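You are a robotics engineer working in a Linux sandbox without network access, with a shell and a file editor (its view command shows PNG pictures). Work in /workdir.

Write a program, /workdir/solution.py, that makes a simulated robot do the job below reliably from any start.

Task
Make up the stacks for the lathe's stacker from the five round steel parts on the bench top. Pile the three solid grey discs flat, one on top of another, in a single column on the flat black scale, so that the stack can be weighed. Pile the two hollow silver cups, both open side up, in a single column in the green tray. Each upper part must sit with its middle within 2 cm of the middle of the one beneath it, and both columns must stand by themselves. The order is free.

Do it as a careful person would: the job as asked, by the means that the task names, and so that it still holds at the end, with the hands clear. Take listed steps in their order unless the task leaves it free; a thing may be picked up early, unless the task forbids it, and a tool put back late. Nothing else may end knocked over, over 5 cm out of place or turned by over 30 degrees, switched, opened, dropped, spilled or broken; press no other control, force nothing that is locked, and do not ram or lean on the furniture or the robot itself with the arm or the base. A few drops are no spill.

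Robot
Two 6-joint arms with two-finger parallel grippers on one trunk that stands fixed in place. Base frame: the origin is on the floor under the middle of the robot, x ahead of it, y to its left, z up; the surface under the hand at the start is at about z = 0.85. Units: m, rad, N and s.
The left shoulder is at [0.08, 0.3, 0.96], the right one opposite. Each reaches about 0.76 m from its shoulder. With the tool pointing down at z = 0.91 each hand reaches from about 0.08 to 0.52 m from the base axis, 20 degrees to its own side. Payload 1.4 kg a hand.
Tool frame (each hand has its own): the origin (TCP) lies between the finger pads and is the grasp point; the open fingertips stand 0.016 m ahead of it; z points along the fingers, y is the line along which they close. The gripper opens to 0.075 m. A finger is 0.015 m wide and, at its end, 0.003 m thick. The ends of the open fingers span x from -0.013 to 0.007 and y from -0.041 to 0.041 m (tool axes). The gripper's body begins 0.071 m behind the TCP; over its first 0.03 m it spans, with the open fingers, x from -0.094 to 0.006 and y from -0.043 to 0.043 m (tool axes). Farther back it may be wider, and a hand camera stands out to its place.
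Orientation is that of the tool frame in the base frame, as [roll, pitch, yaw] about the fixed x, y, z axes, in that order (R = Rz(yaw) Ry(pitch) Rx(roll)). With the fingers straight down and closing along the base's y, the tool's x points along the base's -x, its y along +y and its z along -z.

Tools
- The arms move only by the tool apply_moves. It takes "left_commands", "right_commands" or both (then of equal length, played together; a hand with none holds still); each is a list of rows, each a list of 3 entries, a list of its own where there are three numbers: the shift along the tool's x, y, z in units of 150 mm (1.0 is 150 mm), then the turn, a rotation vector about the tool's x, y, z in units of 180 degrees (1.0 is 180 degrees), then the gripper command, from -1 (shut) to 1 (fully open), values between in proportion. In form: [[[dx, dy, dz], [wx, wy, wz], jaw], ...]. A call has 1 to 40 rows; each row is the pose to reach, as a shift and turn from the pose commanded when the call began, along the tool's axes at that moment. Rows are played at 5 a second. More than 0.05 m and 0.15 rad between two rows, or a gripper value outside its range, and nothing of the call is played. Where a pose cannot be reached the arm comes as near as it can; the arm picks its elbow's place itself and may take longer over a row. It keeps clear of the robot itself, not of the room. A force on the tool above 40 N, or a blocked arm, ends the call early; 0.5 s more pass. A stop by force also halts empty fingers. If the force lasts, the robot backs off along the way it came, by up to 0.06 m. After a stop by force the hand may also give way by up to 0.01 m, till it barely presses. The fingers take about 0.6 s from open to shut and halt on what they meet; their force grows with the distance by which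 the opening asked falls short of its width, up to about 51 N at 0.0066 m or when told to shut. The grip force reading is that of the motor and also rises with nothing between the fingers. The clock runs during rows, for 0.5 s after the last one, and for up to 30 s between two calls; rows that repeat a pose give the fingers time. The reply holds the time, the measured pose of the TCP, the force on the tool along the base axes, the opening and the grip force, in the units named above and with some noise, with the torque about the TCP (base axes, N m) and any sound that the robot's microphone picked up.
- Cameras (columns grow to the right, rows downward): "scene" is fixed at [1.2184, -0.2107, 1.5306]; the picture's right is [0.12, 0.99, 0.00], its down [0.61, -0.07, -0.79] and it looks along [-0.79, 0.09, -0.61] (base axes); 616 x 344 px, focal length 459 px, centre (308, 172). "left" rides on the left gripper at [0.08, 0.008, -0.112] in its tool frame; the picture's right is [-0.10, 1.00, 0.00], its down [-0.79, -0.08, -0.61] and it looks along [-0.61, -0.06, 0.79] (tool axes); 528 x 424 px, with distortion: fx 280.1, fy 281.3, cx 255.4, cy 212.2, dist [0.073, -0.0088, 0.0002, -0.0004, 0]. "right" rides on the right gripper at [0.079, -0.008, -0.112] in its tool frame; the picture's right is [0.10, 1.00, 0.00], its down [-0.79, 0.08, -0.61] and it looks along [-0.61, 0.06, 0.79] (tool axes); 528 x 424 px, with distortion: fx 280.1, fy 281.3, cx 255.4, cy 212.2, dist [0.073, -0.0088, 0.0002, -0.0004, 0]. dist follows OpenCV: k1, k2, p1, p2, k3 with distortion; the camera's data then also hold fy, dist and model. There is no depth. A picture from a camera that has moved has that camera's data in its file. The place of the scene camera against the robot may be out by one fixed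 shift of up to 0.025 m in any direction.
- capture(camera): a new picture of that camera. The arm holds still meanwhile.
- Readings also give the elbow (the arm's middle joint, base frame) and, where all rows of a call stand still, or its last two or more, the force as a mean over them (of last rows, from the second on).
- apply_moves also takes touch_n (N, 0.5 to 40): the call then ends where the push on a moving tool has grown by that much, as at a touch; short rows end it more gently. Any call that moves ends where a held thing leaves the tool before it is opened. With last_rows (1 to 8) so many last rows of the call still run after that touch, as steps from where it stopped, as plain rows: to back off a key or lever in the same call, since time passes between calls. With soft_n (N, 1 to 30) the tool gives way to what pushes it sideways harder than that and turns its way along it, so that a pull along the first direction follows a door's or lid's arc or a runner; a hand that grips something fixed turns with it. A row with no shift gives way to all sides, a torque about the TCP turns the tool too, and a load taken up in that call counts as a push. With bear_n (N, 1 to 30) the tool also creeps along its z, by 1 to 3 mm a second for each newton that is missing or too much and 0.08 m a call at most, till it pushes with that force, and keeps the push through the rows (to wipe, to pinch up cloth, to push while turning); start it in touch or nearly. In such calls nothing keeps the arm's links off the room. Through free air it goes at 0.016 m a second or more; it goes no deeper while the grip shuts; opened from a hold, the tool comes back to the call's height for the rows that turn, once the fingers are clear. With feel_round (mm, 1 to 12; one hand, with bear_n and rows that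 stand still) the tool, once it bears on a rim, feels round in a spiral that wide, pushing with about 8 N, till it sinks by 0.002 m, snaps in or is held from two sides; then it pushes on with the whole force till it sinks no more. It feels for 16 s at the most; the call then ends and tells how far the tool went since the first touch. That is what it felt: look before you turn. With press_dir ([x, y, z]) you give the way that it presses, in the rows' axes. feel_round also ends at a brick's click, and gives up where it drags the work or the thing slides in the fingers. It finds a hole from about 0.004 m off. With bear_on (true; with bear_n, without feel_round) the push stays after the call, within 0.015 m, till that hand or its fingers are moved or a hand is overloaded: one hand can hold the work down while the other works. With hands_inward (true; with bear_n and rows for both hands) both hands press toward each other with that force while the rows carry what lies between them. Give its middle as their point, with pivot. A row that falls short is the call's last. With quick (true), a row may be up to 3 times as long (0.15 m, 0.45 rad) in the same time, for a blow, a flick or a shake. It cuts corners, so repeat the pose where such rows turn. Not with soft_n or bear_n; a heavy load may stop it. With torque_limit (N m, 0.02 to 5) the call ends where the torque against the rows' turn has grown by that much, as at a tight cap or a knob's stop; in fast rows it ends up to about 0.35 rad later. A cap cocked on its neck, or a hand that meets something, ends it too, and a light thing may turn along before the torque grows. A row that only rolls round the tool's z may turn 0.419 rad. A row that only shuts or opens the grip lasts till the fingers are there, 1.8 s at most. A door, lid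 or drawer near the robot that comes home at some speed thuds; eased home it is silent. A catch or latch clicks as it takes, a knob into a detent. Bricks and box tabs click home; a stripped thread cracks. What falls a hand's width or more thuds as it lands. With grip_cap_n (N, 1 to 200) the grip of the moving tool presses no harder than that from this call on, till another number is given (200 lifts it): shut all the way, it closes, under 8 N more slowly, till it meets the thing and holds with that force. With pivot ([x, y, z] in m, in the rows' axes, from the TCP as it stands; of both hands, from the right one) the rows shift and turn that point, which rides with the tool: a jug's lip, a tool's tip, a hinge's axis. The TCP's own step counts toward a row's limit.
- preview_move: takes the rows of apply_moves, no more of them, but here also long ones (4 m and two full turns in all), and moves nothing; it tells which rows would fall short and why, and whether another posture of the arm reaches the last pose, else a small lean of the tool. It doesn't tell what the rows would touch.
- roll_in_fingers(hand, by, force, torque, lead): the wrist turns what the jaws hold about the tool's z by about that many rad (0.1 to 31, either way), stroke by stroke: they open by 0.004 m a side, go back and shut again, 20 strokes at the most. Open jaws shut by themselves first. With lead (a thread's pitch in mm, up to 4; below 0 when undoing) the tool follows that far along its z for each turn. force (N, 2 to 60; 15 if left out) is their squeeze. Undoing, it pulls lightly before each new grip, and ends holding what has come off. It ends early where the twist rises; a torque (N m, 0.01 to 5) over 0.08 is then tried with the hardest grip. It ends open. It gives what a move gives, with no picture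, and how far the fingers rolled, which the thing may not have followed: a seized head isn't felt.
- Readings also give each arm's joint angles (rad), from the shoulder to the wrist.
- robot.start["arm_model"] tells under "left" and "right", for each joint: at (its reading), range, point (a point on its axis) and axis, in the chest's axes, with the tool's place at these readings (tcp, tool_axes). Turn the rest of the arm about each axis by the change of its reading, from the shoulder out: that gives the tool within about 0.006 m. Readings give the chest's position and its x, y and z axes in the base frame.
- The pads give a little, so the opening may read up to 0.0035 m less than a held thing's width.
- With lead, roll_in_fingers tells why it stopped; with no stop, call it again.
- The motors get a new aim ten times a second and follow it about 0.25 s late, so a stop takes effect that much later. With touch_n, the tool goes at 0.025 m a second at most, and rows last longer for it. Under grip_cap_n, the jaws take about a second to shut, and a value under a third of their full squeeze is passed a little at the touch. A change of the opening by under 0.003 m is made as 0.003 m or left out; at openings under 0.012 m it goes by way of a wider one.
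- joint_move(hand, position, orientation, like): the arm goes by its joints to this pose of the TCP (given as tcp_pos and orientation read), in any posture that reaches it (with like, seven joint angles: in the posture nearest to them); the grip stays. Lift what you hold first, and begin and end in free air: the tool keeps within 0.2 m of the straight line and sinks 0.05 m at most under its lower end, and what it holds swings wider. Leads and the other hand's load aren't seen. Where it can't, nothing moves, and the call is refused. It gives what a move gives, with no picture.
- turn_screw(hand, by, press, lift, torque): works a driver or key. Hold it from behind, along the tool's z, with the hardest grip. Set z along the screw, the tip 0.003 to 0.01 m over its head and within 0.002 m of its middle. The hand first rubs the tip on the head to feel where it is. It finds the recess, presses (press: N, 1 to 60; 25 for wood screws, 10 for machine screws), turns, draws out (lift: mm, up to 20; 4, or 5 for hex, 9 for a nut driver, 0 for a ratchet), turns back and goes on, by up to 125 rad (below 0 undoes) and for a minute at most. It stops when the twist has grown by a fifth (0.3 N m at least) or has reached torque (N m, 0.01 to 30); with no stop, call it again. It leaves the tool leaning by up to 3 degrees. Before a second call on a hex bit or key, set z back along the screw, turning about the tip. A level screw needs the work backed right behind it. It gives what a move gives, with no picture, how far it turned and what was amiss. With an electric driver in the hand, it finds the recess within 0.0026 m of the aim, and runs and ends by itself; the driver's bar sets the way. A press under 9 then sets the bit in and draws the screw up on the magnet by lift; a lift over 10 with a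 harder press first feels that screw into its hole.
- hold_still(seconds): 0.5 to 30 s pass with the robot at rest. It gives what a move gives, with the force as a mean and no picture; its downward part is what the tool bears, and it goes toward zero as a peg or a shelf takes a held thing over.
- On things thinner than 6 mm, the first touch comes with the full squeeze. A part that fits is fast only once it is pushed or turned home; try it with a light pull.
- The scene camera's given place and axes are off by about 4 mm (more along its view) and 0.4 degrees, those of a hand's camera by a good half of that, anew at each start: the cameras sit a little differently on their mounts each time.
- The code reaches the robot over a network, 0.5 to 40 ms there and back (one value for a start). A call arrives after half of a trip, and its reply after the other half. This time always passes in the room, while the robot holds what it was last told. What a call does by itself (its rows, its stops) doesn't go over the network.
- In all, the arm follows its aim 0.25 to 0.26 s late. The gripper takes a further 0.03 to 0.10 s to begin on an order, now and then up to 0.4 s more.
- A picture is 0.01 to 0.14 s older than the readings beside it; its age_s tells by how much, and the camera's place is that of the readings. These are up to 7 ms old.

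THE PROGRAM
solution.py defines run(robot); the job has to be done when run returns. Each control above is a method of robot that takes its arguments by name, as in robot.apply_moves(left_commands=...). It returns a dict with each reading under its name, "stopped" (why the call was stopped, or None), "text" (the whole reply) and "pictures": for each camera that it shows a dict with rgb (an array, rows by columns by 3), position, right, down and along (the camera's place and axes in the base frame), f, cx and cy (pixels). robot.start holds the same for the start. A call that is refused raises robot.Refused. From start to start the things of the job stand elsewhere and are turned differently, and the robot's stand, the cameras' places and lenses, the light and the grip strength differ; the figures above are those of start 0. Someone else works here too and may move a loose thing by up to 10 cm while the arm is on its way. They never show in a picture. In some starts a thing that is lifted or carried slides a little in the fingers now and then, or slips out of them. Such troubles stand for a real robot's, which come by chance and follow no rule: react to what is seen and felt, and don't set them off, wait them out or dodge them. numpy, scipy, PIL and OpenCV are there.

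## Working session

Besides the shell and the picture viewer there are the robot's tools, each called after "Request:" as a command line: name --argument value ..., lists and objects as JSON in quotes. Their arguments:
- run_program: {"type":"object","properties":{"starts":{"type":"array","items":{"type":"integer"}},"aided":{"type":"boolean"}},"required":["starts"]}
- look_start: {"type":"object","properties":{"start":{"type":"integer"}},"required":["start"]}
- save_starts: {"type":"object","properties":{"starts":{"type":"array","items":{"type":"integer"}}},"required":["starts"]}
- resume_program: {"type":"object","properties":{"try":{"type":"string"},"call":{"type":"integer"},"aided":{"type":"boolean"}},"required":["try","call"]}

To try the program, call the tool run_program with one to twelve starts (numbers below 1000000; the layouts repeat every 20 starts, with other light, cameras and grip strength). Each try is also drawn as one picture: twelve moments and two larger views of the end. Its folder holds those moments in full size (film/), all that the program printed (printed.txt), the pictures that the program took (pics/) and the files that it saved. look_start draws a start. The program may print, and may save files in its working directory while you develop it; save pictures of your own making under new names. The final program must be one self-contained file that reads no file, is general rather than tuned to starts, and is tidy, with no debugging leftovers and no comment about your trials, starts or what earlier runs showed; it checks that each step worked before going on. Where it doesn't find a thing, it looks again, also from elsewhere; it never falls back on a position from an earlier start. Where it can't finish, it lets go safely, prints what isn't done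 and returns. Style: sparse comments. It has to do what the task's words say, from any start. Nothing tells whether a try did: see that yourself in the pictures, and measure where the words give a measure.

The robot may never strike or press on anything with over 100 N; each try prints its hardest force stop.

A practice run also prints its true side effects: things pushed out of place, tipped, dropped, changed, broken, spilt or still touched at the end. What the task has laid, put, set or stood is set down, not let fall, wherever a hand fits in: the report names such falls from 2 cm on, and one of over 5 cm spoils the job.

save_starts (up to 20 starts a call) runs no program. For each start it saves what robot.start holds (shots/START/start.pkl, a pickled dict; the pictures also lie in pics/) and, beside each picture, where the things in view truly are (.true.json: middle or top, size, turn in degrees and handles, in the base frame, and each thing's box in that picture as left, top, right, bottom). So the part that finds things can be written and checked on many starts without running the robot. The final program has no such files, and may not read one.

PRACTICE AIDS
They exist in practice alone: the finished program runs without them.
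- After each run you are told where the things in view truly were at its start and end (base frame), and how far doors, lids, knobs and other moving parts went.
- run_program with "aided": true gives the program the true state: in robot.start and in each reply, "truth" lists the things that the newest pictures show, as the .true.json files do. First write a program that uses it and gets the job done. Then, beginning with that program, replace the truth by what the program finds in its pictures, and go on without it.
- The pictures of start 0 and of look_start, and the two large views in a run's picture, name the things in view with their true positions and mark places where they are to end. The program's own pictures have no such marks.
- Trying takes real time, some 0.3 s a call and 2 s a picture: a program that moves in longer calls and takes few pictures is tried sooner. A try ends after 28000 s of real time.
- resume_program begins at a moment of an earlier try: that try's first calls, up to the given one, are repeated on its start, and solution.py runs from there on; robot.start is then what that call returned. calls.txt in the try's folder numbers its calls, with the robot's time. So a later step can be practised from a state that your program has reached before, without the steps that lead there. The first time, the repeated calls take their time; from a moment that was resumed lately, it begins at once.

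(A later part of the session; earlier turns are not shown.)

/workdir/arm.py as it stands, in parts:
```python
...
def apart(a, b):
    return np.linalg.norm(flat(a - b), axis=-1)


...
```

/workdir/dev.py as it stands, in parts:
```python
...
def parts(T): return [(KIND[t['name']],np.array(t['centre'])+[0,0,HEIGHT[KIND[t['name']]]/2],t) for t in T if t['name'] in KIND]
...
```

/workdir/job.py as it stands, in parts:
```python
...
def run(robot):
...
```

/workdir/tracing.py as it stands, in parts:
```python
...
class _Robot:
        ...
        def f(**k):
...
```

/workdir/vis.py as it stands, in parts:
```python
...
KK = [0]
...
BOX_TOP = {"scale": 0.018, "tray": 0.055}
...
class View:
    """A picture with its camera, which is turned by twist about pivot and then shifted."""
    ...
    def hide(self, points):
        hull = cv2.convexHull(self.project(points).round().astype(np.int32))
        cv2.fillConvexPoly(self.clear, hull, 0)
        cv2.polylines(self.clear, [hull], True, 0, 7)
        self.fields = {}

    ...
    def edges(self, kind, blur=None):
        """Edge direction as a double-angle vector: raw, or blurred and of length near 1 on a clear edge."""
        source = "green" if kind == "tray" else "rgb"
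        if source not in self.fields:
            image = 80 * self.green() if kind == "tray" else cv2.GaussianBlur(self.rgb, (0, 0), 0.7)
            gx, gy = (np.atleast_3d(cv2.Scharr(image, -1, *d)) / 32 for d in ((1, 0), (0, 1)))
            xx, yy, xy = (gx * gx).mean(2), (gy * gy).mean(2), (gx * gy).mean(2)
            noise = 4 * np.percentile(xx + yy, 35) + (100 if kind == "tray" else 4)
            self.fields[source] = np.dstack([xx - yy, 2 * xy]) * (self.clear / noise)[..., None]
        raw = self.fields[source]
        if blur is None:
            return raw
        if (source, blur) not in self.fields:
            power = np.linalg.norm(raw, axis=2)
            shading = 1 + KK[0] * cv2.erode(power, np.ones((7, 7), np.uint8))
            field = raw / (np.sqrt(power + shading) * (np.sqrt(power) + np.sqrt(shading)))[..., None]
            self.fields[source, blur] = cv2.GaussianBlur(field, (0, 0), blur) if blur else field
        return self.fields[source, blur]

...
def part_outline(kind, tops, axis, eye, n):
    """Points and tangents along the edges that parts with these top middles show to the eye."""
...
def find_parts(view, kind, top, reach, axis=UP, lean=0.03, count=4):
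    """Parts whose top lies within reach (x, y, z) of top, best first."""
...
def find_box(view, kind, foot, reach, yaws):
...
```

```bash
cd /workdir && cat job.py
```

```text
from contextlib import suppress
from vis import *

COUNT = {"cup": 2, "disc": 3}
WEIGHT = {"cup": 2.8, "disc": 6.1}
HAND = {"cup": "right", "disc": "left"}
BOX_OF = {"cup": "tray", "disc": "scale"}
CLEAR_MATCH = {"cup": 0.33, "disc": 0.42, "tray": 0.3, "scale": 0.35}
SWEEP = {"cup": [(0.45, -0.05), (0.66, -0.08), (0.68, -0.26), (0.45, -0.24), (0.45, -0.44), (0.66, -0.46), (0.5, 0.12)],
         "disc": [(0.45, 0.22), (0.66, 0.2), (0.68, 0.38), (0.45, 0.42), (0.45, 0.02), (0.64, 0.02), (0.45, -0.15)]}
# Outer edges of the open hand and its camera, in tool axes.
HAND_EDGES = [[(0.007, 0.041, 0.016), (0.005, 0.047, -0.015), (0.0, 0.066, -0.071)],
              [(-0.013, 0.041, 0.016), (-0.025, 0.047, -0.015), (-0.094, 0.066, -0.071)],
              [(0.0, 0.02, -0.075), (0.03, 0.005, -0.115), (0.095, 0.015, -0.107)]]
HAND_POINTS = np.vstack([np.linspace(a, b, 8) * [1, side, 1] for side in (-1, 1)
                         for edge in HAND_EDGES for a, b in zip(edge, edge[1:])])
GRIP_DEPTH = 0.003


class Job:
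    def __init__(self, robot):
        self.robot = robot
        self.arms = {name: Arm(robot, name) for name in ("left", "right")}
        self.columns = {kind: [] for kind in COUNT}
        self.boxes, self.loose, self.hints, self.vacant = {}, [], [], []
        self.shift, self.held = np.zeros(3), None

    # Seeing

    def picture(self, arm):
        picture = self.robot.capture(camera=arm.name)["pictures"][arm.name]
        return View(picture, arm.offset, arm.read_p, arm.R @ arm.read_R.T)

    def spot(self, view, part, reach, lean=0.03):
        found = find_parts(view, part.kind, part.top, reach, part.axis, lean, 6)
        return next((seen for seen in found if seen.score > CLEAR_MATCH[part.kind]), None)

    def floor(self, point):
        levels = [BENCH + BOX_FLOOR[box.kind] for box in self.boxes.values() if box.outside(point) < 0]
        levels += [part.top[2] for column in self.columns.values() for part in column if apart(part.top, point) < RADIUS]
        return max(levels, default=BENCH)

    def survey(self):
        for arm in self.arms.values():
            self.park(arm)
        view = View(self.robot.capture(camera="scene")["pictures"]["scene"], self.shift)
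        middle, reach = np.array([0.55, 0.0, BENCH]), (0.27, 0.62, 0.002)
        for kind in BOX_TOP:
            box = find_box(view, kind, middle, reach, np.radians(np.arange(0, 180, 6)))
            if box and box.score > 0.5:
                self.boxes[kind] = box
        stacked = [part.top for column in self.columns.values() for part in column]
        self.loose = []
        for part in find_parts(view, "disc", middle + HEIGHT["disc"] * UP, reach, lean=0.01, count=16):
            ray = (part.top - view.eye) / (part.top - view.eye)[2]
            if part.score > 0.38 and all(apart(top, part.top + ray * (top - part.top)[2]) > 0.055 for top in stacked):
                part.kind = "cup" if hollowness(view, part) > 0.11 else "disc"
                part.top += ray * (self.floor(part.top) - BENCH)
                if all(abs(box.outside(part.top)) > 0.022 for box in self.boxes.values()):
                    self.loose.append(part)

    def rebase(self, by):
        """Shifts all that the scene camera gave, to agree with a hand camera."""
        self.shift = self.shift + flat(by)
        for part in self.loose:
            part.top = part.top + flat(by)
        for box in self.boxes.values():
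            box.foot = box.foot + flat(by)

    def calibrate(self, arm, view, part):
        """A part that lies flat shows how far the hand's readings are off. Gives the part as it then stands."""
        if part.axis[2] < np.cos(0.16):
            return part
        fix = turn(np.cross(part.axis, UP))
        eye, top = arm.p + (np.array([view.eye, part.top]) - arm.p) @ fix.T
        arm.twist = arm.read_R.T @ fix @ arm.R
        short = self.floor(top) + HEIGHT[part.kind] - top[2]
        if np.linalg.norm(top - arm.p) > 0.09:
            # From afar, the distance is less sure than the height of the hand.
            top += (top - eye) / (top - eye)[2] * (short if short > -0.012 else 0)
        elif abs(short) < 0.018:
            arm.offset, top = arm.offset + short * UP, top + short * UP
        return Part(part.kind, top, UP, part.score)

    def look_at(self, arm, point):
        heading = arm.bearing(point)
        ahead = np.array([np.cos(heading), np.sin(heading), 0])
        poses = [(point + 0.12 * UP - back * ahead, hand_axes(heading, tilt))
                 for back in (0.08, 0.13, 0.2) for tilt in np.radians([14, 22, 30, 38])]
        p, R = next((pose for pose in poses if arm.strain(*pose) < 1), poses[-1])
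        arm.move(p, R, 0.035)
        return self.picture(arm)

    def in_column(self, part):
        column = self.columns[part.kind]
        return bool(column) and apart(part.top, column[-1].top) < 0.04 and part.top[2] < column[-1].top[2] + 0.014

    def loose_near(self, arm, kind, point):
        view = self.look_at(arm, point)
        parts = [part for part in find_parts(view, kind, point, (0.11, 0.11, 0.03), lean=0.06, count=10)
                 if part.score > CLEAR_MATCH[kind] and not self.in_column(part)
                 and (hollowness(view, part) > 0.12) == (kind == "cup")]
        return self.calibrate(arm, view, min(parts, key=lambda part: apart(part.top, point))) if parts else None

    def places_to_look(self, arm, kind):
        while self.hints:
            yield self.hints.pop()
        self.survey()
        likely = [part for part in self.loose if part.kind == kind][:COUNT[kind] - len(self.columns[kind])]
        yield from sorted((part.top for part in likely), key=lambda top: apart(top, arm.points[0]))
        yield from [part.top for part in self.loose
                    if not any(part is other for other in likely) and apart(part.top, arm.points[0]) < 0.68]
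        yield from (np.array([x, y, BENCH + HEIGHT[kind]]) for x, y in SWEEP[kind])

    def find_loose(self, arm, kind):
        for point in self.places_to_look(arm, kind):
            part = self.loose_near(arm, kind, point)
            if part and apart(part.top, point) > 0.05:
                part = self.loose_near(arm, kind, part.top)
            if part:
                return part
        return None

    def find_container(self, arm, kind):
        """Looks for the scale or tray with the hand camera, where the scene camera did not show it."""
        for x, y in SWEEP[kind]:
            point = np.array([x, y, BENCH])
            box = find_box(self.look_at(arm, point + 0.1 * UP), BOX_OF[kind], point, (0.13, 0.13, 0.01),
                           np.radians(np.arange(0, 180, 4)))
            if box and box.score > 0.55:
                self.boxes[box.kind] = box
                return
        raise Trouble(f"the {BOX_OF[kind]} is not to be seen")

    # Planning

    def obstacles(self, points, own):
        """For each thing around, how far the points lie beside it, and its top. The hand works at own."""
        parts = self.loose + [column[-1] for column in self.columns.values() if column]
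        for part in parts:
            if apart(part.top, own) > 0.045:
                yield apart(points, part.top) - RADIUS, part.top[2]
        for box in self.boxes.values():
            beside = box.outside(points)
            if box.kind == "tray" and box.outside(own) < 0:
                beside = np.abs(beside - 0.015) - 0.018
            yield beside, BENCH + BOX_TOP[box.kind]

    def clearance(self, p, R):
        points = p + HAND_POINTS @ R.T + 0.008 * (HAND_POINTS[:, 2:] > -0.03) * UP
        gap = points[:, 2].min() - BENCH
        for beside, top in self.obstacles(points, p):
            above = points[:, 2] - top
            outside = np.hypot(np.maximum(beside, 0), np.maximum(above, 0))
            gap = min(gap, (outside + np.minimum(np.maximum(beside, above), 0)).min())
        return gap

    def best_heading(self, arm, p, tilt):
        """The cost and the axes of the best way to hold the hand at p with this tilt."""
        options = []
        for swing in np.radians(np.arange(-90, 91, 15)):
            R = hand_axes(arm.bearing(p) + swing, tilt)
            options.append(((max(0.0, 0.016 - self.clearance(p, R)) / 0.004) ** 2 + (swing / 0.6) ** 2, R))
        best = (np.inf, hand_axes(arm.bearing(p), tilt))
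        for cost, R in sorted(options, key=lambda option: option[0]):
            if cost < best[0]:
                best = min(best, (cost + arm.strain(p + 0.045 * UP, R), R), key=lambda option: option[0])
        return best

    def base(self, kind):
        """The middle of the face on which the next part is to stand."""
        if self.columns[kind]:
            return self.columns[kind][-1].top
        box = self.boxes[BOX_OF[kind]]
        return flat(box.foot) + (BENCH + BOX_FLOOR[box.kind]) * UP

    def plan(self, arm, part):
        """The hand's axes for the grasp. The part stays level, so one tilt has to suit both ends of its way."""
        grasp = part.top - GRIP_DEPTH * UP
        release = self.base(part.kind) + (HEIGHT[part.kind] - GRIP_DEPTH) * UP
        options = []
        for tilt in np.radians(np.arange(6, 60, 4)):
            cost, R = self.best_heading(arm, grasp, tilt)
            options.append((cost + self.best_heading(arm, release, tilt)[0] + ((tilt - 0.4) / 0.4) ** 2, R))
        cost, R = min(options, key=lambda option: option[0])
        if not np.isfinite(cost):
            raise Trouble(f"a {part.kind} is out of reach")
        return R

    def reachable(self, arm, p, R):
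        """p, drawn toward the shoulder as far as the arm needs."""
        inward = unit(flat(arm.points[0] - p))
        return next((p + d * inward for d in np.arange(0, 0.18, 0.005) if arm.strain(p + d * inward, R) < 2.5), p)

    # Acting

    def rise(self, arm, height):
        if arm.p[2] < height - 0.01:
            arm.move(self.reachable(arm, flat(arm.p) + height * UP, arm.R), arm.R, 0.012 if arm.load else 0.02)

    def lift(self, arm, kind):
        """Takes up the weight. Far out, the arm only manages that while it draws in."""
        outward = flat(arm.p - arm.points[1])
        draw = np.clip(np.linalg.norm(outward) - 3.3 / WEIGHT[kind], 0, 0.025)
        arm.move(arm.p + 0.017 * UP - draw * unit(outward), arm.R, 0.006, WEIGHT[kind], learn=False)

    def park(self, arm):
        home = np.array([0.24, 0.32 if arm.name == "left" else -0.32, 1.04])
        if np.linalg.norm(arm.read_p - home) > 0.03:
            self.rise(arm, 0.98)
            arm.move(home, hand_axes(0, 0.25), 0.035, learn=False)
            arm.jump(home, hand_axes(0, 0.25))

    def grasp(self, arm, part):
        """Closes the fingers on the part, steering by the hand camera. Gives the part as last seen."""
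        mapped = min(self.loose, key=lambda other: apart(other.top, part.top), default=None)
        if mapped and apart(mapped.top - self.shift, part.top) < 0.04:
            self.rebase(part.top - mapped.top)
        R = self.plan(arm, part)
        for height, tolerance, reach in ((0.042, 0.006, 0.025), (0.0, 0.004, 0.008)):
            for _ in range(4):
                aim = part.top + (height - GRIP_DEPTH) * UP
                if height:
                    arm.settle(aim, R)
                else:
                    arm.move(aim, R, 0.01, learn=False)
                view = self.picture(arm)
                seen = self.spot(view, part, (reach, reach, reach))
                if not seen or (not height and apart(seen.top, part.top) > 0.012):
                    self.hints.append(part.top)
                    raise Trouble(f"the {part.kind} has moved")
                part = self.calibrate(arm, view, seen)
                error = np.abs((part.top + (height - GRIP_DEPTH) * UP - arm.p) @ arm.R)
                if error[1] < tolerance and error.max() < 1.6 * tolerance:
                    break
            else:
                raise Trouble(f"the fingers do not get round the {part.kind}")
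        self.hints.append(part.top)
        arm.grip(-1.0)
        if abs(arm.opening - 2 * RADIUS) > 0.007:
            arm.grip(1.0)
            raise Trouble(f"the grip on the {part.kind} is wrong")
        self.loose = [other for other in self.loose if apart(other.top, part.top) > 0.045]
        if all(box.outside(part.top) > RADIUS for box in self.boxes.values()):
            self.vacant.append(flat(part.top) + BENCH * UP)
        return part

    def carry(self, arm, grip, base):
        """Brings the held part to just above base, no higher than the things on the way ask. Gives the hand's axes."""
        hang = HEIGHT[grip.kind] - (arm.R @ grip.top)[2]
        R = self.best_heading(arm, base + hang * UP, np.arctan2(-grip.axis[0], -grip.axis[2]))[1]
        line = np.linspace(arm.p, base, 12)
        tops = [top for beside, top in self.obstacles(line, base) if beside.min() < 0.12]
        low = max(tops + [BENCH + 0.02]) + 0.022 + hang
        high = max(low, base[2] + 0.035 + hang)
        goal = flat(base - R @ grip.top) + high * UP
        share = 1 - 0.11 / max(apart(goal, arm.p), 0.11)
        self.rise(arm, low if share > 0.3 else high)
        if share > 0.3 and high > low + 0.01:
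            between = turn(share * turn_of(R @ arm.R.T)) @ arm.R
            arm.move(self.reachable(arm, flat(arm.p + share * (goal - arm.p)) + high * UP, between), between)
        arm.move(self.reachable(arm, goal, R), R)
        return R

    def measure_grip(self, arm, view, grip):
        """Where the held part sits now, in tool axes. Blanks it out of the view."""
        held = Part(grip.kind, arm.p + arm.R @ grip.top, arm.R @ grip.axis)
        held = self.spot(view, held, (0.012, 0.012, 0.012), 0.1) or held
        view.hide(part_outline(held.kind, held.top, held.axis, view.eye, 24)[0])
        return Part(grip.kind, (held.top - arm.p) @ arm.R, held.axis @ arm.R)

    def measure_base(self, view, kind):
        column, box = self.columns[kind], self.boxes[BOX_OF[kind]]
        if column:
            top = self.spot(view, column[-1], (0.035, 0.035, 0.008)) or self.spot(view, column[-1], (0.11, 0.11, 0.008))
            if not top:
                raise Trouble(f"the {kind} column is not where it stood")
            column[-1] = Part(kind, top.top, UP)
        else:
            seen = find_box(view, box.kind, flat(box.foot) + BENCH * UP, (0.06, 0.06, 0.006),
                            box.yaw + np.radians([-4, 0, 4]))
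            if not seen or seen.score < CLEAR_MATCH[box.kind]:
                raise Trouble(f"the {box.kind} is not where it stood")
            self.rebase(seen.foot - box.foot)
        return self.base(kind)

    def set_down(self, arm, grip, base, R):
        """Lowers the held part until base bears it, and lets go."""
        goal = base + HEIGHT[grip.kind] * UP - R @ grip.top
        arm.settle(goal + 0.016 * UP, R)
        arm.move(goal + 0.003 * UP, R, 0.005, learn=False)
        for load in (0.0, -1.3, -2.6, -3.9):
            height = arm.p[2]
            arm.move(arm.p, arm.R, load=load, learn=False)
            if load and height - arm.p[2] < 0.002:
                break
        if abs(arm.p[2] - goal[2]) > 0.016:
            raise Trouble(f"the {grip.kind} does not come to rest at the right height")
        arm.move(arm.p, arm.R, load=0.0, learn=False)
        arm.grip(1.0)
        self.held = None
        arm.move(arm.p + 0.035 * UP, arm.R, 0.012, learn=False)

    def stack(self, arm, part):
        kind, column = part.kind, self.columns[part.kind]
        part = self.grasp(arm, part)
        self.held = grip = Part(kind, (part.top - arm.p) @ arm.R * [1, 0, 1], part.axis @ arm.R)
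        self.lift(arm, kind)
        base = self.base(kind)
        for _ in range(3):
            R = self.carry(arm, grip, base)
            view = self.picture(arm)
            self.held = grip = self.measure_grip(arm, view, grip)
            base = self.measure_base(view, kind)
            if apart(base, arm.p + arm.R @ grip.top) < 0.02 and (arm.R @ grip.axis)[2] > np.cos(0.06):
                break
        self.set_down(arm, grip, base, R)
        expected = Part(kind, base + HEIGHT[kind] * UP, UP)
        self.hints = [expected.top]
        top = self.inspect(arm, expected)
        if not top:
            raise Trouble(f"the {kind} does not sit as it should")
        self.hints = []
        column.append(top)

    def inspect(self, arm, part):
        """The part as the hand camera sees it, if it still stands flat in its place."""
        seen = self.spot(self.look_at(arm, part.top - 0.03 * UP), part, (0.03, 0.03, 0.012))
        if seen and np.abs(seen.top - part.top).max() < 0.014 and seen.axis[2] > np.cos(0.14):
            return Part(part.kind, seen.top, UP)
        return None

    def audit(self, arm, kind):
        column = self.columns[kind]
        if column and not self.inspect(arm, column[-1]):
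            self.hints.append(column.pop().top)

    def recover(self, arm, kind):
        """Ends with the hand open, empty and raised; a part still held goes back onto the bench."""
        grip, self.held = self.held, None
        if grip and arm.holds():
            self.lift(arm, kind)
            self.hints.append(self.vacant[-1] + HEIGHT[kind] * UP)
            self.set_down(arm, grip, self.vacant[-1], self.carry(arm, grip, self.vacant[-1]))
        elif grip:
            self.hints.append(flat(arm.p) + (self.floor(arm.p) + HEIGHT[kind]) * UP)
        arm.load = 0.0
        if arm.jaw < 1:
            arm.grip(1.0)
        self.rise(arm, 0.98)
        if grip:
            self.audit(arm, kind)

    def let_go(self, arm):
        if arm.holds():
            arm.move(flat(arm.p) + (self.floor(arm.p) + 0.02) * UP, arm.R, 0.006, 0.0, learn=False)
        arm.load = 0.0
        arm.grip(1.0)
        self.rise(arm, 0.98)

    def build(self, kind):
        arm, column = self.arms[HAND[kind]], self.columns[kind]
        self.hints = []
        for _ in range(COUNT[kind] + 8):
            if len(column) == COUNT[kind]:
                break
            try:
                part = self.find_loose(arm, kind)
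                if not part:
                    break
                if BOX_OF[kind] not in self.boxes:
                    self.find_container(arm, kind)
                    self.hints.append(part.top)
                    continue
                self.stack(arm, part)
            except Trouble as trouble:
                print(f"Trying again: {trouble}")
                try:
                    self.recover(arm, kind)
                except Trouble:
                    self.let_go(arm)
        self.park(arm)

    def work(self):
        for arm in self.arms.values():
            arm.move(arm.p + 0.09 * UP, arm.R, 0.02, learn=False)
            self.park(arm)
        for _ in range(3):
            for kind in COUNT:
                self.build(kind)
            for kind in COUNT:
                self.audit(self.arms[HAND[kind]], kind)
                self.park(self.arms[HAND[kind]])
            if not self.missing():
                break

    def missing(self):
        return [f"{COUNT[kind] - len(column)} {kind}(s) not stacked on the {BOX_OF[kind]}"
                for kind, column in self.columns.items() if len(column) < COUNT[kind]]


def run(robot):
    job = Job(robot)
    try:
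        job.work()
    except Trouble as trouble:
        print(f"Giving up: {trouble}")
        for arm in job.arms.values():
            with suppress(Trouble):
                job.let_go(arm)
    print("Not done: " + "; ".join(job.missing()) if job.missing() else "Both columns stand.")
```

```bash
cd /workdir && cat tracing.py dev.py; cat /tmp/g1.py; ls runs
```

```text
import pickle, traceback, time
_LOG = []
def _wrap(cls, name, fmt):
    f = getattr(cls, name)
    def g(self, *a, **k):
        r = f(self, *a, **k)
        t = fmt(self, r, *a, **k)
        if t: print(t)
        return r
    setattr(cls, name, g)
_r = lambda v, n=3: np.round(v, n).tolist()
_P = lambda p: p and f"{p.kind} {_r(p.top)} tilt {np.degrees(np.arccos(min(1, p.axis[2]))):.0f} s{p.score:.2f}"
_wrap(Arm, 'move', lambda s, r, p, R, *a, **k: f"     mv {s.name[0]} {_r(p)} err {_r((s.p-p)*1000, 0)} rot {np.degrees(np.linalg.norm(turn_of(R.T@s.R))):.0f} load {s.load} q2 {s.q[2]:.2f}")
_wrap(Job, 'spot', lambda s, r, v, p, reach, *a: f"   spot {_P(r)} d {r and _r((r.top-p.top)*1000, 0)}")
_wrap(Job, 'loose_near', lambda s, r, arm, k, p: f"  near {_r(p)}: {_P(r)}")
_wrap(Job, 'survey', lambda s, r: f" survey {[(p.kind, _r(p.top[:2], 2), round(p.score, 2)) for p in s.loose]} {[(b.kind, _r(b.foot[:2]), round(b.score, 2)) for b in s.boxes.values()]}")
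_wrap(Job, 'plan', lambda s, r, arm, p: f"  plan tilt {np.degrees(np.arccos(-r[2,2])):.0f} swing {np.degrees(np.arctan2(-r[0,1], r[1,1])-arm.bearing(p.top)):.0f} clear {s.clearance(p.top-.003*UP, r):.3f} twist {_r(np.degrees(turn_of(arm.twist)),1)} dz {arm.offset[2]:.3f}")
_wrap(Job, 'measure_base', lambda s, r, *a: f"   base {_r(r)} shift {_r(s.shift)}")
_wrap(Job, 'measure_grip', lambda s, r, *a: f"   grip {_r(r.top*1000, 0)}")
_wrap(Job, 'stack', lambda s, r, arm, p: f"STACKED {_P(s.columns[p.kind][-1])}")
_fb = find_box
def find_box(view, kind, *a):
    b = _fb(view, kind, *a)
    if np.any(view.dist): print('   box', kind, b and (_r(b.foot), round(b.score, 2)))
    return b
_run = run
class _Robot:
    def __init__(s, robot): s.r = robot; s.start = robot.start; s.Refused = robot.Refused; s.n = 0
    def __getattr__(s, name):
        def f(**k):
            s.n += 1
            r = getattr(s.r, name)(**k)
            if name == 'capture':
                T = [t for t in r.get('truth', []) if t['name'] in ('steel billet', 'turned bearing cup')]
                print(f"    #{s.n} capture {k['camera']}", [(t['name'][:1], t['centre'], t['tilt']) for t in T] if T else '')
            elif r['stopped']: print(f"#{s.n} t={r['time']} STOP", r['stopped'])
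            if name != 'capture': s.last = {k: v for k, v in r.items() if k not in ('truth', 'text', 'pictures')}
            else: _LOG.append((s.n, k['camera'], getattr(s, 'last', None), r))
            return r
        return f
def run(robot):
    import io, contextlib
    out = io.StringIO()
    try:
        with contextlib.redirect_stdout(out): _run(_Robot(robot))
    except Exception: out.write(traceback.format_exc())
    open('trace.txt', 'w').write(out.getvalue())
    pickle.dump((robot.start, _LOG), open('log.pkl', 'wb'))
    print('\n'.join(l[:150] for l in out.getvalue().split('\n') if l[:1] not in ' S' or 'Error' in l))
import pickle,cv2,numpy as np
from vis import *
np.set_printoptions(suppress=True,linewidth=220,precision=4)
KIND={'steel billet':'disc','turned bearing cup':'cup'}
def caps(run):
    st,L=pickle.load(open(f'runs/{run}/log.pkl','rb'))
    for tag,h,s,r in L:
        if tag.startswith('cap'):
            (cam,p),=r['pictures'].items(); yield st,tag[4:],h,s,cam,p,r.get('truth')
def parts(T): return [(KIND[t['name']],np.array(t['centre'])+[0,0,HEIGHT[KIND[t['name']]]/2],t) for t in T if t['name'] in KIND]
def crop(view,kind,top,axis,txt,size=300,extra=()):
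    uv=view.project(part_outline(kind,top,axis,view.eye,24)[0]); c=uv.mean(0); w=max(np.ptp(uv,axis=0).max()*1.5,20); k=size/w
    s=-1 if np.any(view.dist) else 1
    M=np.array([[s*k,0,size/2-s*k*c[0]],[0,s*k,size/2-s*k*c[1]]])
    im=cv2.warpAffine(view.rgb[:,:,::-1].astype(np.uint8),M,(size,size),flags=cv2.INTER_CUBIC)
    for q in uv@M[:,:2].T+M[:,2]: cv2.circle(im,(int(q[0]*8),int(q[1]*8)),8,(0,0,255),-1,cv2.LINE_AA,3)
    for i,t in enumerate(txt.split('\n')): cv2.putText(im,t,(3,14+15*i),0,.45,(0,255,255),1,cv2.LINE_AA)
    return im
def tile(ims,cols,out='v/t.png'):
    ims=list(ims)
    while len(ims)%cols: ims.append(ims[0]*0)
    cv2.imwrite(out,np.vstack([np.hstack(ims[i:i+cols]) for i in range(0,len(ims),cols)]))
import json,glob
def scenes():
    for S in [0]+list(range(2,20)):
        st=pickle.load(open(f'shots/{S}/start.pkl','rb'))
        yield f's{S}',st['pictures']['scene'],json.load(open(f'shots/{S}/pics/000_scene.true.json'))['things']

def boxes(T):
    B={}
    for t in T:
        if t['name']=='pass tray' and 'centre' in t: B['tray']=Box('tray',np.r_[t['centre'][:2],.85],np.radians(t['yaw']))
        if t['name']=='parts scale pan': B['scale']=Box('scale',np.r_[t['top'][0]-.018,t['top'][1],.85],0.)
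    return B
def draw(view,outs,txt=''):
    im=view.rgb[:,:,::-1].astype(np.uint8).copy()
    im[view.clear<.5]//=2
    for o in outs:
        for q in view.project(o[0]): cv2.circle(im,(int(q[0]*8),int(q[1]*8)),8,(0,0,255),-1,cv2.LINE_AA,3)
    if np.any(view.dist): im=im[::-1,::-1].copy()
    cv2.putText(im,txt,(3,14),0,.5,(0,255,255),1,cv2.LINE_AA)
    return im
def pic(run,n):
    st,L=pickle.load(open(f'runs/{run}/log.pkl','rb'))
    for m,cam,last,r in L:
        if m==n: return r['pictures'][cam],last,r.get('truth')
import sys,time,re; sys.path.insert(0,'/workdir')
from dev import *
from multiprocessing import Pool
def general(view,kind,point):
    found=[]
    for lean,n in((0,1),(25,6),(55,8),(90,10)):
        for az in np.arange(n)*2*np.pi/n:
            axis=turn(az*UP)@turn([0,np.radians(lean),0])@UP
            if axis@unit(view.eye-point)<.15: continue
            top=flat(point)+(BENCH+.008+RADIUS*np.hypot(*axis[:2])+HEIGHT[kind]*axis[2]/2)*UP+HEIGHT[kind]/2*axis
            found+=find_parts(view,kind,top,(.11,.11,.018),axis,.2 if lean else .06,3)
    return distinct([f for f in found if f.axis@unit(view.eye-f.top)>.35])
def one(a):
    run,n,kind=a
    p,last,T=pic(run,n); v=View(p); h='left' if kind=='disc' else 'right'
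    tcp=np.array(last[h+'_tcp_pos']); point=flat(tcp+.09*unit(flat(tcp-[.08,.3 if h=='left' else -.3,0])))+.878*UP
    t0=time.time(); F=general(v,kind,point); line=f'{run} {n} {kind} {time.time()-t0:.0f}s '
    for f in F[:4]:
        t=min([t for t in T if t['name'] in KIND],key=lambda t:np.linalg.norm(t['centre']-f.middle)); d=np.linalg.norm(t['centre']-f.middle)
        line+=f"| {'OK' if d<.035 else 'x '} {f.score:.2f} tilt {np.degrees(np.arccos(f.axis[2])):.0f}"+(f"/{t['tilt']} " if d<.035 else ' ')
    return line,draw(v,[part_outline(kind,f.top,f.axis,v.eye,24) for f in F[:3]],' '.join(f'{f.score:.2f}' for f in F[:3]))
if __name__=='__main__':
    A=[('012_start24',n,'disc') for n in(122,124,126,133,135,137,139,143,169,175,177)]+[('012_start28',n,'cup') for n in(25,64,141)]+[('012_start20',9,'cup'),('012_start30',14,'cup')]
    R=Pool(2).map(one,A)
    for l,_ in R: print(l)
    tile([cv2.resize(i,None,fx=.75,fy=.75,interpolation=cv2.INTER_AREA) for _,i in R],4)
002_start0
003_start0
003_start5
004_start0
005_start2
005_start3
005_start5
006_start20
006_start23
007_start20
008_start20
009_start2
010_start20
011_start20
012_start20
012_start22
012_start24
012_start25
012_start26
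012_start27
012_start28
012_start29
012_start30
012_start31
012_start32
012_start33
013_start28
```

```bash
cd /workdir && cat /tmp/s3.py /tmp/k1.py /tmp/p1.py; sed -n '/#120/,/#150/p' runs/012_start24/trace.txt | cut -c1-170 | grep -v ' mv ' | head -60
```

```text
import sys,time; sys.path.insert(0,'/workdir')
from dev import *
for name,p,T in scenes():
    v=View(p); t0=time.time(); B=boxes(T); line=[]
    for k in('scale','tray'):
        b=find_box(v,k,np.array([.55,0,.85]),(.25,.6),np.radians(np.arange(0,180,6)))
        line.append(f'{k} {b.score:.2f} {np.round((b.foot-B[k].foot)*1000)} {(np.degrees(b.yaw-B[k].yaw)+90)%180-90:.0f}' if b else 'NONE')
    t1=time.time()
    F=find_parts(v,'disc',np.array([.55,0,.878]),(.27,.62,.003),lean=.01,count=14); P=parts(T); E=[]
    for f in F[:8]:
        k,tp,_=min(P,key=lambda q:np.linalg.norm(q[1]-f.top)); d=np.linalg.norm(tp-f.top)
        line.append(f"{k[0].upper() if d<.05 else 'x'}{f.score*100:.0f}/{hollowness(v,f)*100:.0f}")
        if d<.05: E.append(f.top-tp)
    print(name,v.eye.round(2),*line,np.round(np.median(E,0)*1000),round(t1-t0,1),round(time.time()-t1,1))
import sys,glob,pickle; sys.path.insert(0,'/workdir')
from dev import *
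import vis
from multiprocessing import Pool
def one(run):
    st,L=pickle.load(open(f'{run}/log.pkl','rb')); out=[]
    for n,cam,last,r in L:
        if cam=='scene' or (run.endswith('24') and n>200): continue
        tcp=np.array(last[cam+'_tcp_pos']); kind='disc' if cam=='left' else 'cup'
        if last[cam+'_opening']<.07 or tcp[2]<.975: continue
        point=flat(tcp+.09*unit(flat(tcp-[.08,.3 if cam=='left' else -.3,0])))+.885*UP
        row=[]
        for k in(0,4,12):
            vis.KK[0]=k; v=View(r['pictures'][cam])
            F=find_parts(v,kind,point,(.11,.11,.03),lean=.06,count=10); T=[t for t in r['truth'] if t['name'] in KIND]
            tr=[f for f in F if any(KIND[t['name']]==kind and np.linalg.norm(t['centre']-f.middle)<.04 and apart(f.top,point)<.05 for t in T)]
            fa=[f for f in F if all(np.linalg.norm(t['centre']-f.middle)>.05 for t in T)]
            row.append((max([f.score for f in tr],default=np.nan),max([f.score for f in fa],default=0)))
        out.append((run,n,kind,row))
    return out
if __name__=='__main__':
    D=sum(Pool(2).map(one,[f'runs/012_start{s}' for s in(24,20,22,27,28,30,33,25)],1),[]); pickle.dump(D,open('/tmp/K.pkl','wb'))
    for kind in('disc','cup'):
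        A=np.array([d[3] for d in D if d[2]==kind]); print(kind,len(A))
        for i in range(3): print(' true',np.sort(A[:,i,0])[:6].round(2),np.nanmedian(A[:,i,0]).round(2),'false',np.sort(A[:,i,1])[::-1][:8].round(2))
import sys,time; sys.path.insert(0,'/workdir')
from dev import *
from job import *
for name,p,T in scenes():
    class Rb: start=pickle.load(open(f'shots/{name[1:]}/start.pkl','rb'))
    j=Job(Rb); j.boxes=boxes(T); j.loose=[Part(k,t,UP) for k,t,_ in parts(T)]; line=[]; t0=time.time()
    for kind in COUNT:
        a=j.arms[HAND[kind]]
        for part in sorted([q for q in j.loose if q.kind==kind],key=lambda q:apart(q.top,a.points[0])):
            R=j.plan(a,part); th=np.arccos(-R[2,2]); g=part.top-.003*UP
            c1=j.clearance(g,R); j.loose=[q for q in j.loose if q is not part]
            e=j.base(kind)+(HEIGHT[kind]-.003)*UP; R2=j.best_heading(a,e,th)[1]
            sw=lambda R,p:np.degrees(np.arctan2(-R[0,1],R[1,1])-a.bearing(p))
            line.append(f'{kind[0]}{np.degrees(th):.0f}({sw(R,g):.0f},{sw(R2,e):.0f}) {c1*1000:.0f}/{j.clearance(e,R2)*1000:.0f}')
            j.columns[kind].append(Part(kind,e+.003*UP,UP))
    print(name,' | '.join(line),round(time.time()-t0,1))
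    #120 capture left [('s', [0.482, 0.22, 0.882], 0), ('s', [0.481, 0.221, 0.91], 0), ('s', [0.57, 0.328, 0.874], 22), ('t', [0.434, -0.302, 0.867], 0), ('t', [0.437, -0
   spot disc [0.483, 0.218, 0.922] tilt 1 s0.61 d [0.0, 1.0, 0.0]
    #122 capture left [('s', [0.482, 0.22, 0.882], 0), ('s', [0.481, 0.221, 0.91], 0), ('s', [0.57, 0.328, 0.874], 22), ('t', [0.434, -0.302, 0.867], 0), ('t', [0.437, -0
  near [0.565, 0.304, 0.896]: disc [0.505, 0.281, 0.896] tilt 0 s0.45
    #124 capture left [('s', [0.482, 0.22, 0.882], 0), ('s', [0.481, 0.221, 0.91], 0), ('s', [0.57, 0.328, 0.874], 22), ('t', [0.434, -0.302, 0.867], 0), ('t', [0.437, -0
  near [0.505, 0.281, 0.896]: None
    #126 capture left [('s', [0.482, 0.22, 0.882], 0), ('s', [0.481, 0.221, 0.91], 0), ('s', [0.57, 0.328, 0.874], 22), ('t', [0.434, -0.302, 0.867], 0), ('t', [0.437, -0
  near [0.6, 0.355, 0.878]: None
    #129 capture scene [('s', [0.482, 0.22, 0.882], 0), ('s', [0.481, 0.221, 0.91], 0), ('s', [0.57, 0.328, 0.874], 22), ('t', [0.434, -0.302, 0.867], 0), ('t', [0.437, -
 survey [('disc', [0.28, 0.62], 0.4), ('disc', [0.29, -0.51], 0.38)] [('scale', [0.477, 0.221], 0.71), ('tray', [0.437, -0.315], 0.58)]
    #131 capture left [('s', [0.482, 0.22, 0.882], 0), ('s', [0.481, 0.221, 0.91], 0), ('s', [0.57, 0.328, 0.874], 22), ('t', [0.434, -0.302, 0.867], 0), ('t', [0.437, -0
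  near [0.285, 0.623, 0.878]: None
    #133 capture left [('s', [0.482, 0.22, 0.882], 0), ('s', [0.481, 0.221, 0.91], 0), ('s', [0.57, 0.328, 0.874], 22), ('t', [0.434, -0.302, 0.867], 0), ('t', [0.437, -0
  near [0.45, 0.22, 0.878]: None
    #135 capture left [('s', [0.482, 0.22, 0.882], 0), ('s', [0.481, 0.221, 0.91], 0), ('s', [0.57, 0.328, 0.874], 22), ('t', [0.434, -0.302, 0.867], 0), ('t', [0.437, -0
  near [0.66, 0.2, 0.878]: None
    #137 capture left [('s', [0.482, 0.22, 0.882], 0), ('s', [0.481, 0.221, 0.91], 0), ('s', [0.57, 0.328, 0.874], 22), ('t', [0.434, -0.302, 0.867], 0), ('t', [0.437, -0
  near [0.68, 0.38, 0.878]: None
    #139 capture left [('s', [0.482, 0.22, 0.882], 0), ('s', [0.481, 0.221, 0.91], 0), ('s', [0.57, 0.328, 0.874], 22), ('t', [0.434, -0.302, 0.867], 0), ('t', [0.437, -0
  near [0.45, 0.42, 0.878]: None
    #141 capture left [('s', [0.482, 0.22, 0.882], 0), ('s', [0.481, 0.221, 0.91], 0), ('s', [0.57, 0.328, 0.874], 22), ('t', [0.434, -0.302, 0.867], 0), ('t', [0.437, -0
  near [0.45, 0.02, 0.878]: None
    #143 capture left [('s', [0.482, 0.22, 0.882], 0), ('s', [0.481, 0.221, 0.91], 0), ('s', [0.57, 0.328, 0.874], 22), ('t', [0.434, -0.302, 0.867], 0), ('t', [0.437, -0
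  near [0.64, 0.02, 0.878]: None
    #145 capture left [('s', [0.482, 0.22, 0.882], 0), ('s', [0.481, 0.221, 0.91], 0), ('s', [0.57, 0.328, 0.874], 22), ('t', [0.434, -0.302, 0.867], 0), ('t', [0.437, -0
  near [0.45, -0.15, 0.878]: None
    #149 capture right [('s', [0.482, 0.22, 0.882], 0), ('s', [0.481, 0.221, 0.91], 0), ('s', [0.57, 0.328, 0.874], 22), ('t', [0.434, -0.302, 0.867], 0), ('t', [0.437, -
   spot cup [0.437, -0.297, 0.904] tilt 1 s0.66 d [1.0, 0.0, -0.0]
    #153 capture left [('s', [0.482, 0.22, 0.882], 0), ('s', [0.481, 0.221, 0.91], 0), ('s', [0.57, 0.328, 0.874], 22), ('t', [0.434, -0.302, 0.867], 0), ('t', [0.437, -0
   spot disc [0.486, 0.22, 0.925] tilt 2 s0.58 d [2.0, 3.0, 3.0]
    #156 capture scene [('s', [0.482, 0.22, 0.882], 0), ('s', [0.481, 0.221, 0.91], 0), ('s', [0.57, 0.328, 0.874], 22), ('t', [0.434, -0.302, 0.867], 0), ('t', [0.437, -
 survey [('disc', [0.29, -0.52], 0.42), ('disc', [0.28, 0.62], 0.41)] [('scale', [0.477, 0.221], 0.71), ('tray', [0.437, -0.315], 0.58)]
    #159 capture left [('s', [0.482, 0.22, 0.882], 0), ('s', [0.481, 0.221, 0.91], 0), ('s', [0.57, 0.328, 0.874], 22), ('t', [0.434, -0.302, 0.867], 0), ('t', [0.437, -0
  near [0.294, -0.518, 0.878]: None
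    #161 capture left [('s', [0.482, 0.22, 0.882], 0), ('s', [0.481, 0.221, 0.91], 0), ('s', [0.57, 0.328, 0.874], 22), ('t', [0.434, -0.302, 0.867], 0), ('t', [0.437, -0
  near [0.285, 0.623, 0.878]: None
    #163 capture left [('s', [0.482, 0.22, 0.882], 0), ('s', [0.481, 0.221, 0.91], 0), ('s', [0.57, 0.328, 0.874], 22), ('t', [0.434, -0.302, 0.867], 0), ('t', [0.437, -0
  near [0.45, 0.22, 0.878]: None
Trying again: row 1 steps farther than a row can; nothing moved
    #167 capture scene [('s', [0.482, 0.22, 0.882], 0), ('s', [0.481, 0.221, 0.91], 0), ('s', [0.57, 0.328, 0.874], 22), ('t', [0.434, -0.302, 0.867], 0), ('t', [0.437, -
 survey [] [('scale', [0.477, 0.221], 0.71), ('tray', [0.437, -0.316], 0.58)]
    #169 capture left [('s', [0.482, 0.22, 0.882], 0), ('s', [0.481, 0.221, 0.91], 0), ('s', [0.57, 0.328, 0.874], 22), ('t', [0.434, -0.302, 0.867], 0), ('t', [0.437, -0
  near [0.45, 0.22, 0.878]: disc [0.531, 0.212, 0.896] tilt 0 s0.43
    #171 capture left [('s', [0.482, 0.22, 0.882], 0), ('s', [0.481, 0.221, 0.91], 0), ('s', [0.57, 0.328, 0.874], 22), ('t', [0.434, -0.302, 0.867], 0), ('t', [0.437, -0
  near [0.531, 0.212, 0.896]: None
    #173 capture left [('s', [0.482, 0.22, 0.882], 0), ('s', [0.481, 0.221, 0.91], 0), ('s', [0.57, 0.328, 0.874], 22), ('t', [0.434, -0.302, 0.867], 0), ('t', [0.437, -0
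  near [0.66, 0.2, 0.878]: None
    #175 capture left [('s', [0.482, 0.22, 0.882], 0), ('s', [0.481, 0.221, 0.91], 0), ('s', [0.57, 0.328, 0.874], 22), ('t', [0.434, -0.302, 0.867], 0), ('t', [0.437, -0
  near [0.68, 0.38, 0.878]: disc [0.573, 0.354, 0.891] tilt 0 s0.42
    #177 capture left [('s', [0.482, 0.22, 0.882], 0), ('s', [0.481, 0.221, 0.91], 0), ('s', [0.57, 0.328, 0.874], 22), ('t', [0.434, -0.302, 0.867], 0), ('t', [0.437, -0
  near [0.573, 0.354, 0.891]: disc [0.572, 0.372, 0.878] tilt 0 s0.55
  plan tilt 22 swing 0 clear 0.016 twist [-16.1, 1.9, 5.4] dz 0.001
    #181 capture left [('s', [0.482, 0.22, 0.882], 0), ('s', [0.481, 0.221, 0.91], 0), ('s', [0.57, 0.328, 0.874], 22), ('t', [0.434, -0.302, 0.867], 0), ('t', [0.437, -0
   spot disc [0.575, 0.342, 0.874] tilt 3 s0.64 d [3.0, -30.0, -4.0]
    #185 capture left [('s', [0.482, 0.22, 0.882], 0), ('s', [0.481, 0.221, 0.91], 0), ('s', [0.57, 0.328, 0.874], 22), ('t', [0.434, -0.302, 0.867], 0), ('t', [0.437, -0
   spot disc [0.575, 0.34, 0.888] tilt 2 s0.70 d [-1.0, -4.0, 10.0]
    #187 capture left [('s', [0.482, 0.22, 0.882], 0), ('s', [0.481, 0.221, 0.91], 0), ('s', [0.57, 0.328, 0.874], 21), ('t', [0.434, -0.302, 0.867], 0), ('t', [0.437, -0
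   spot disc [0.575, 0.33, 0.877] tilt 0 s0.72 d [-0.0, -11.0, -1.0]
    #189 capture left [('s', [0.482, 0.22, 0.882], 0), ('s', [0.481, 0.221, 0.91], 0), ('s', [0.57, 0.328, 0.874], 21), ('t', [0.434, -0.302, 0.867], 0), ('t', [0.437, -0
   spot disc [0.576, 0.328, 0.878] tilt 0 s0.72 d [0.0, -1.0, -0.0]
```

```bash
cd /workdir && cat > /tmp/k2.py <<'E'
import sys,glob,pickle; sys.path.insert(0,'/workdir')
from dev import *
import vis
from multiprocessing import Pool
from collections import defaultdict
def one(run):
    st,L=pickle.load(open(f'{run}/log.pkl','rb')); out=[]
    B={}
    for n,cam,last,r in L:
        T=r['truth']; P=[q for q in parts(T) if q[2]['tilt']<3]
        if cam=='scene':
            row=defaultdict(list)
            for k in(0,4):
                vis.KK[0]=k; v=View(r['pictures'][cam])
                F=find_parts(v,'disc',np.array([.56,0,.878]),(.24,.58,.002),lean=.01,count=16)
                P=[q for q in parts(T)]
                free=[q for q in P if q[1][2]<.88]
                for q in free: row['scene '+q[0],id(q[2])].append(max([f.score for f in F if apart(f.top,q[1])<.05],default=0))
                row['scene false',0].append(max([f.score for f in F if all(apart(f.top,q[1])>.09 for q in P)],default=0))
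                for kind in BOX_TOP:
                    b=find_box(v,kind,np.array([.55,0,.85]),(.27,.62,.002),np.radians(np.arange(0,180,6))); row['scene '+kind,0].append(b.score if b else 0)
                    if b and kind not in B: B[kind]=b
            out+=[(key[0],run,n,val) for key,val in row.items()]
            continue
        if run.endswith('24') and n>200: continue
        tcp=np.array(last[cam+'_tcp_pos']); kind='disc' if cam=='left' else 'cup'
        P=[q for q in parts(T) if q[0]==kind]
        if not P: continue
        near=min(P,key=lambda q:np.linalg.norm(q[1]-tcp)); d=np.linalg.norm(near[1]-tcp)
        row=defaultdict(list)
        for k in(0,4):
            vis.KK[0]=k; v=View(r['pictures'][cam])
            if d>.075 or near[2]['tilt']>8: continue
            F=find_parts(v,kind,near[1],(.025,.025,.025),lean=.1,count=6)
            held=.02<last[cam+'_opening']<.07
            row[('held ' if held else 'hover ' if d>.028 else 'down ')+kind].append(F[0].score if F else 0)
            if held and F:
                v.hide(part_outline(kind,F[0].top,F[0].axis,v.eye,24)[0])
                under=[q for q in P if q is not near and apart(q[1],near[1])<.05]
                if under:
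                    u=max(under,key=lambda q:q[1][2]); G=find_parts(v,kind,u[1]+F[0].top-near[1],(.035,.035,.008),count=6); row['base '+kind].append(G[0].score if G else 0)
                else:
                    b=B[{'disc':'scale','cup':'tray'}[kind]]; s=find_box(v,b.kind,b.foot,(.06,.06,.006),b.yaw+np.radians([-4,0,4])); row['base '+b.kind].append(s.score if s else 0)
        out+=[(key,run,n,val) for key,val in row.items() if len(val)==2]
    return out
if __name__=='__main__':
    D=sum(Pool(2).map(one,sorted(glob.glob('runs/012_*')),1),[]); pickle.dump(D,open('/tmp/K2.pkl','wb'))
    for key in sorted({d[0] for d in D}):
        A=np.array([d[3] for d in D if d[0]==key]); s=-1 if 'false' in key else 1
        print(f'{key:12s}',len(A),*[f'k{k}: {np.sort(A[:,i])[::s][:6].round(2)} med {np.median(A[:,i]):.2f}' for i,k in enumerate((0,4))])
E
time timeout 560 python /tmp/k2.py
```

```text
base cup     12 k0: [0.6  0.62 0.62 0.62 0.63 0.63] med 0.64 k4: [0.58 0.59 0.6  0.61 0.61 0.61] med 0.62
base disc    23 k0: [0.5  0.52 0.59 0.6  0.61 0.61] med 0.66 k4: [0.48 0.5  0.58 0.59 0.59 0.59] med 0.65
base scale   17 k0: [0.32 0.34 0.34 0.34 0.36 0.43] med 0.46 k4: [0.32 0.33 0.34 0.35 0.35 0.39] med 0.46
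base tray    20 k0: [0.18 0.19 0.27 0.28 0.29 0.29] med 0.32 k4: [0.18 0.19 0.27 0.28 0.29 0.29] med 0.32
down cup     33 k0: [0.5  0.52 0.54 0.54 0.55 0.55] med 0.62 k4: [0.46 0.51 0.52 0.52 0.53 0.53] med 0.59
down disc    40 k0: [0.54 0.55 0.56 0.56 0.56 0.57] med 0.65 k4: [0.51 0.53 0.53 0.53 0.54 0.55] med 0.63
held cup     32 k0: [0.32 0.44 0.48 0.5  0.52 0.54] med 0.65 k4: [0.31 0.42 0.44 0.47 0.48 0.51] med 0.61
held disc    40 k0: [0.55 0.57 0.57 0.6  0.6  0.6 ] med 0.65 k4: [0.52 0.54 0.55 0.58 0.58 0.59] med 0.63
hover cup    47 k0: [0.44 0.45 0.45 0.46 0.47 0.49] med 0.54 k4: [0.42 0.42 0.43 0.44 0.44 0.46] med 0.52
hover disc   48 k0: [0.48 0.52 0.54 0.56 0.57 0.58] med 0.74 k4: [0.46 0.48 0.52 0.54 0.54 0.55] med 0.72
scene cup    38 k0: [0.42 0.42 0.42 0.43 0.43 0.45] med 0.60 k4: [0.4  0.4  0.4  0.41 0.41 0.43] med 0.56
scene disc   149 k0: [0.48 0.49 0.49 0.5  0.5  0.5 ] med 0.65 k4: [0.47 0.48 0.48 0.48 0.49 0.49] med 0.64
scene false  66 k0: [0.51 0.49 0.48 0.45 0.45 0.45] med 0.37 k4: [0.41 0.38 0.38 0.38 0.38 0.38] med 0.33
scene scale  66 k0: [0.57 0.57 0.58 0.58 0.68 0.71] med 0.82 k4: [0.5  0.51 0.51 0.52 0.6  0.65] med 0.71
scene tray   66 k0: [0.57 0.57 0.57 0.57 0.57 0.58] med 0.72 k4: [0.57 0.57 0.57 0.57 0.57 0.58] med 0.72
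real	4m0.801s
user	7m33.019s
sys	0m20.751s
```

```bash
cd /workdir && grep -h "box tray" runs/012_*/trace.txt | sed 's/.*\], //' | tr -d ')' | sort | tr '\n' ' '; echo; grep -h "box scale" runs/012_*/trace.txt | sed 's/.*\], //' | tr -d ')' | sort | tr '\n' ' '; echo; python - <<'E'
import pickle
D=pickle.load(open('/tmp/K2.pkl','rb'))
for d in D:
    if d[0] in('base tray','base scale') or (d[0]=='held cup' and d[3][1]<.45): print(d[0],d[1][-2:],d[2],[round(x,2) for x in d[3]],end=' | ')
E
```

```text
0.16 0.21 0.24 0.26 0.42 0.42 0.43 0.43 0.44 0.44 0.45 0.46 0.47 0.47 0.48 0.48 0.48 0.49 0.49 0.52 
0.43 0.43 0.45 0.47 0.5 0.51 0.54 0.55 0.55 0.55 0.56 0.56 0.57 0.57 0.58 0.6 0.61 
base tray 20 32 [0.31, 0.31] | base scale 20 93 [0.45, 0.46] | base scale 20 95 [0.36, 0.32] | base scale 20 97 [0.49, 0.49] | base scale 20 120 [0.32, 0.33] | base tray 22 18 [0.29, 0.29] | base scale 22 102 [0.54, 0.54] | base tray 24 18 [0.32, 0.32] | base scale 24 64 [0.56, 0.56] | base tray 25 30 [0.39, 0.39] | base scale 25 77 [0.46, 0.39] | base tray 26 23 [0.42, 0.42] | base scale 26 78 [0.58, 0.57] | base tray 27 20 [0.34, 0.34] | base tray 27 22 [0.29, 0.29] | held cup 27 50 [0.48, 0.44] | base scale 27 77 [0.34, 0.35] | base scale 27 79 [0.43, 0.43] | base scale 27 81 [0.34, 0.35] | held cup 28 34 [0.32, 0.31] | base tray 28 34 [0.27, 0.27] | base tray 28 56 [0.18, 0.18] | base tray 28 73 [0.28, 0.28] | held cup 28 99 [0.44, 0.42] | base tray 28 99 [0.19, 0.19] | base tray 28 123 [0.36, 0.36] | base tray 28 125 [0.3, 0.3] | base tray 28 127 [0.32, 0.32] | base tray 28 151 [0.32, 0.32] | base scale 28 204 [0.6, 0.59] | base tray 29 28 [0.46, 0.46] | base scale 29 79 [0.34, 0.34] | base tray 30 26 [0.43, 0.43] | base scale 30 74 [0.55, 0.54] | base tray 31 18 [0.38, 0.38] | base scale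 31 64 [0.54, 0.53] | base tray 32 22 [0.39, 0.39] | base scale 32 83 [0.46, 0.46] | base tray 33 22 [0.32, 0.32] | base scale 33 75 [0.55, 0.55] | 
```

```bash
cd /workdir && sed -i '/^KK = \[0\]$/d; s/1 + KK\[0\] \* cv2.erode/1 + 4 * cv2.erode/' vis.py && grep -n "KK\|erode" vis.py; time timeout 500 python /tmp/g1.py
```

```text
98:            shading = 1 + 4 * cv2.erode(power, np.ones((7, 7), np.uint8))
012_start24 122 disc 5s | x  0.65 tilt 38 | OK 0.57 tilt 21/22 | OK 0.48 tilt 41/0 | x  0.40 tilt 1 
012_start24 124 disc 4s | OK 0.61 tilt 3/0 | x  0.53 tilt 44 | OK 0.39 tilt 98/22 
012_start24 126 disc 5s | OK 0.61 tilt 21/22 | x  0.30 tilt 54 | x  0.29 tilt 29 | x  0.26 tilt 89 
012_start24 133 disc 5s | OK 0.69 tilt 2/0 | x  0.47 tilt 52 | x  0.19 tilt 91 
012_start24 135 disc 5s | x  0.50 tilt 42 | x  0.22 tilt 57 | x  0.22 tilt 58 | x  0.17 tilt 53 
012_start24 137 disc 6s | OK 0.47 tilt 43/22 | x  0.27 tilt 47 | x  0.27 tilt 54 | x  0.25 tilt 54 
012_start24 139 disc 5s | x  0.33 tilt 45 | OK 0.33 tilt 44/22 | x  0.27 tilt 54 | x  0.26 tilt 48 
012_start24 143 disc 5s | x  0.35 tilt 52 | x  0.22 tilt 89 | x  0.21 tilt 78 | x  0.21 tilt 2 
012_start24 169 disc 5s | OK 0.70 tilt 3/0 | OK 0.28 tilt 21/0 | x  0.28 tilt 55 | x  0.24 tilt 16 
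012_start24 175 disc 6s | OK 0.64 tilt 21/22 | x  0.36 tilt 72 | x  0.35 tilt 41 | x  0.22 tilt 95 
012_start24 177 disc 5s | OK 0.57 tilt 21/22 | x  0.40 tilt 22 | x  0.22 tilt 84 
012_start28 25 cup 11s | OK 0.57 tilt 46/0 | x  0.29 tilt 91 
012_start28 64 cup 10s | OK 0.59 tilt 46/0 | x  0.30 tilt 73 
012_start28 141 cup 10s | OK 0.66 tilt 6/0 
012_start20 9 cup 11s | OK 0.41 tilt 2/0 | x  0.30 tilt 54 | x  0.27 tilt 53 | x  0.27 tilt 55 
012_start30 14 cup 11s | OK 0.51 tilt 2/0 | x  0.22 tilt 55 | x  0.11 tilt 93 | x  0.11 tilt 85 
real	0m57.899s
user	1m44.846s
sys	0m3.626s
```

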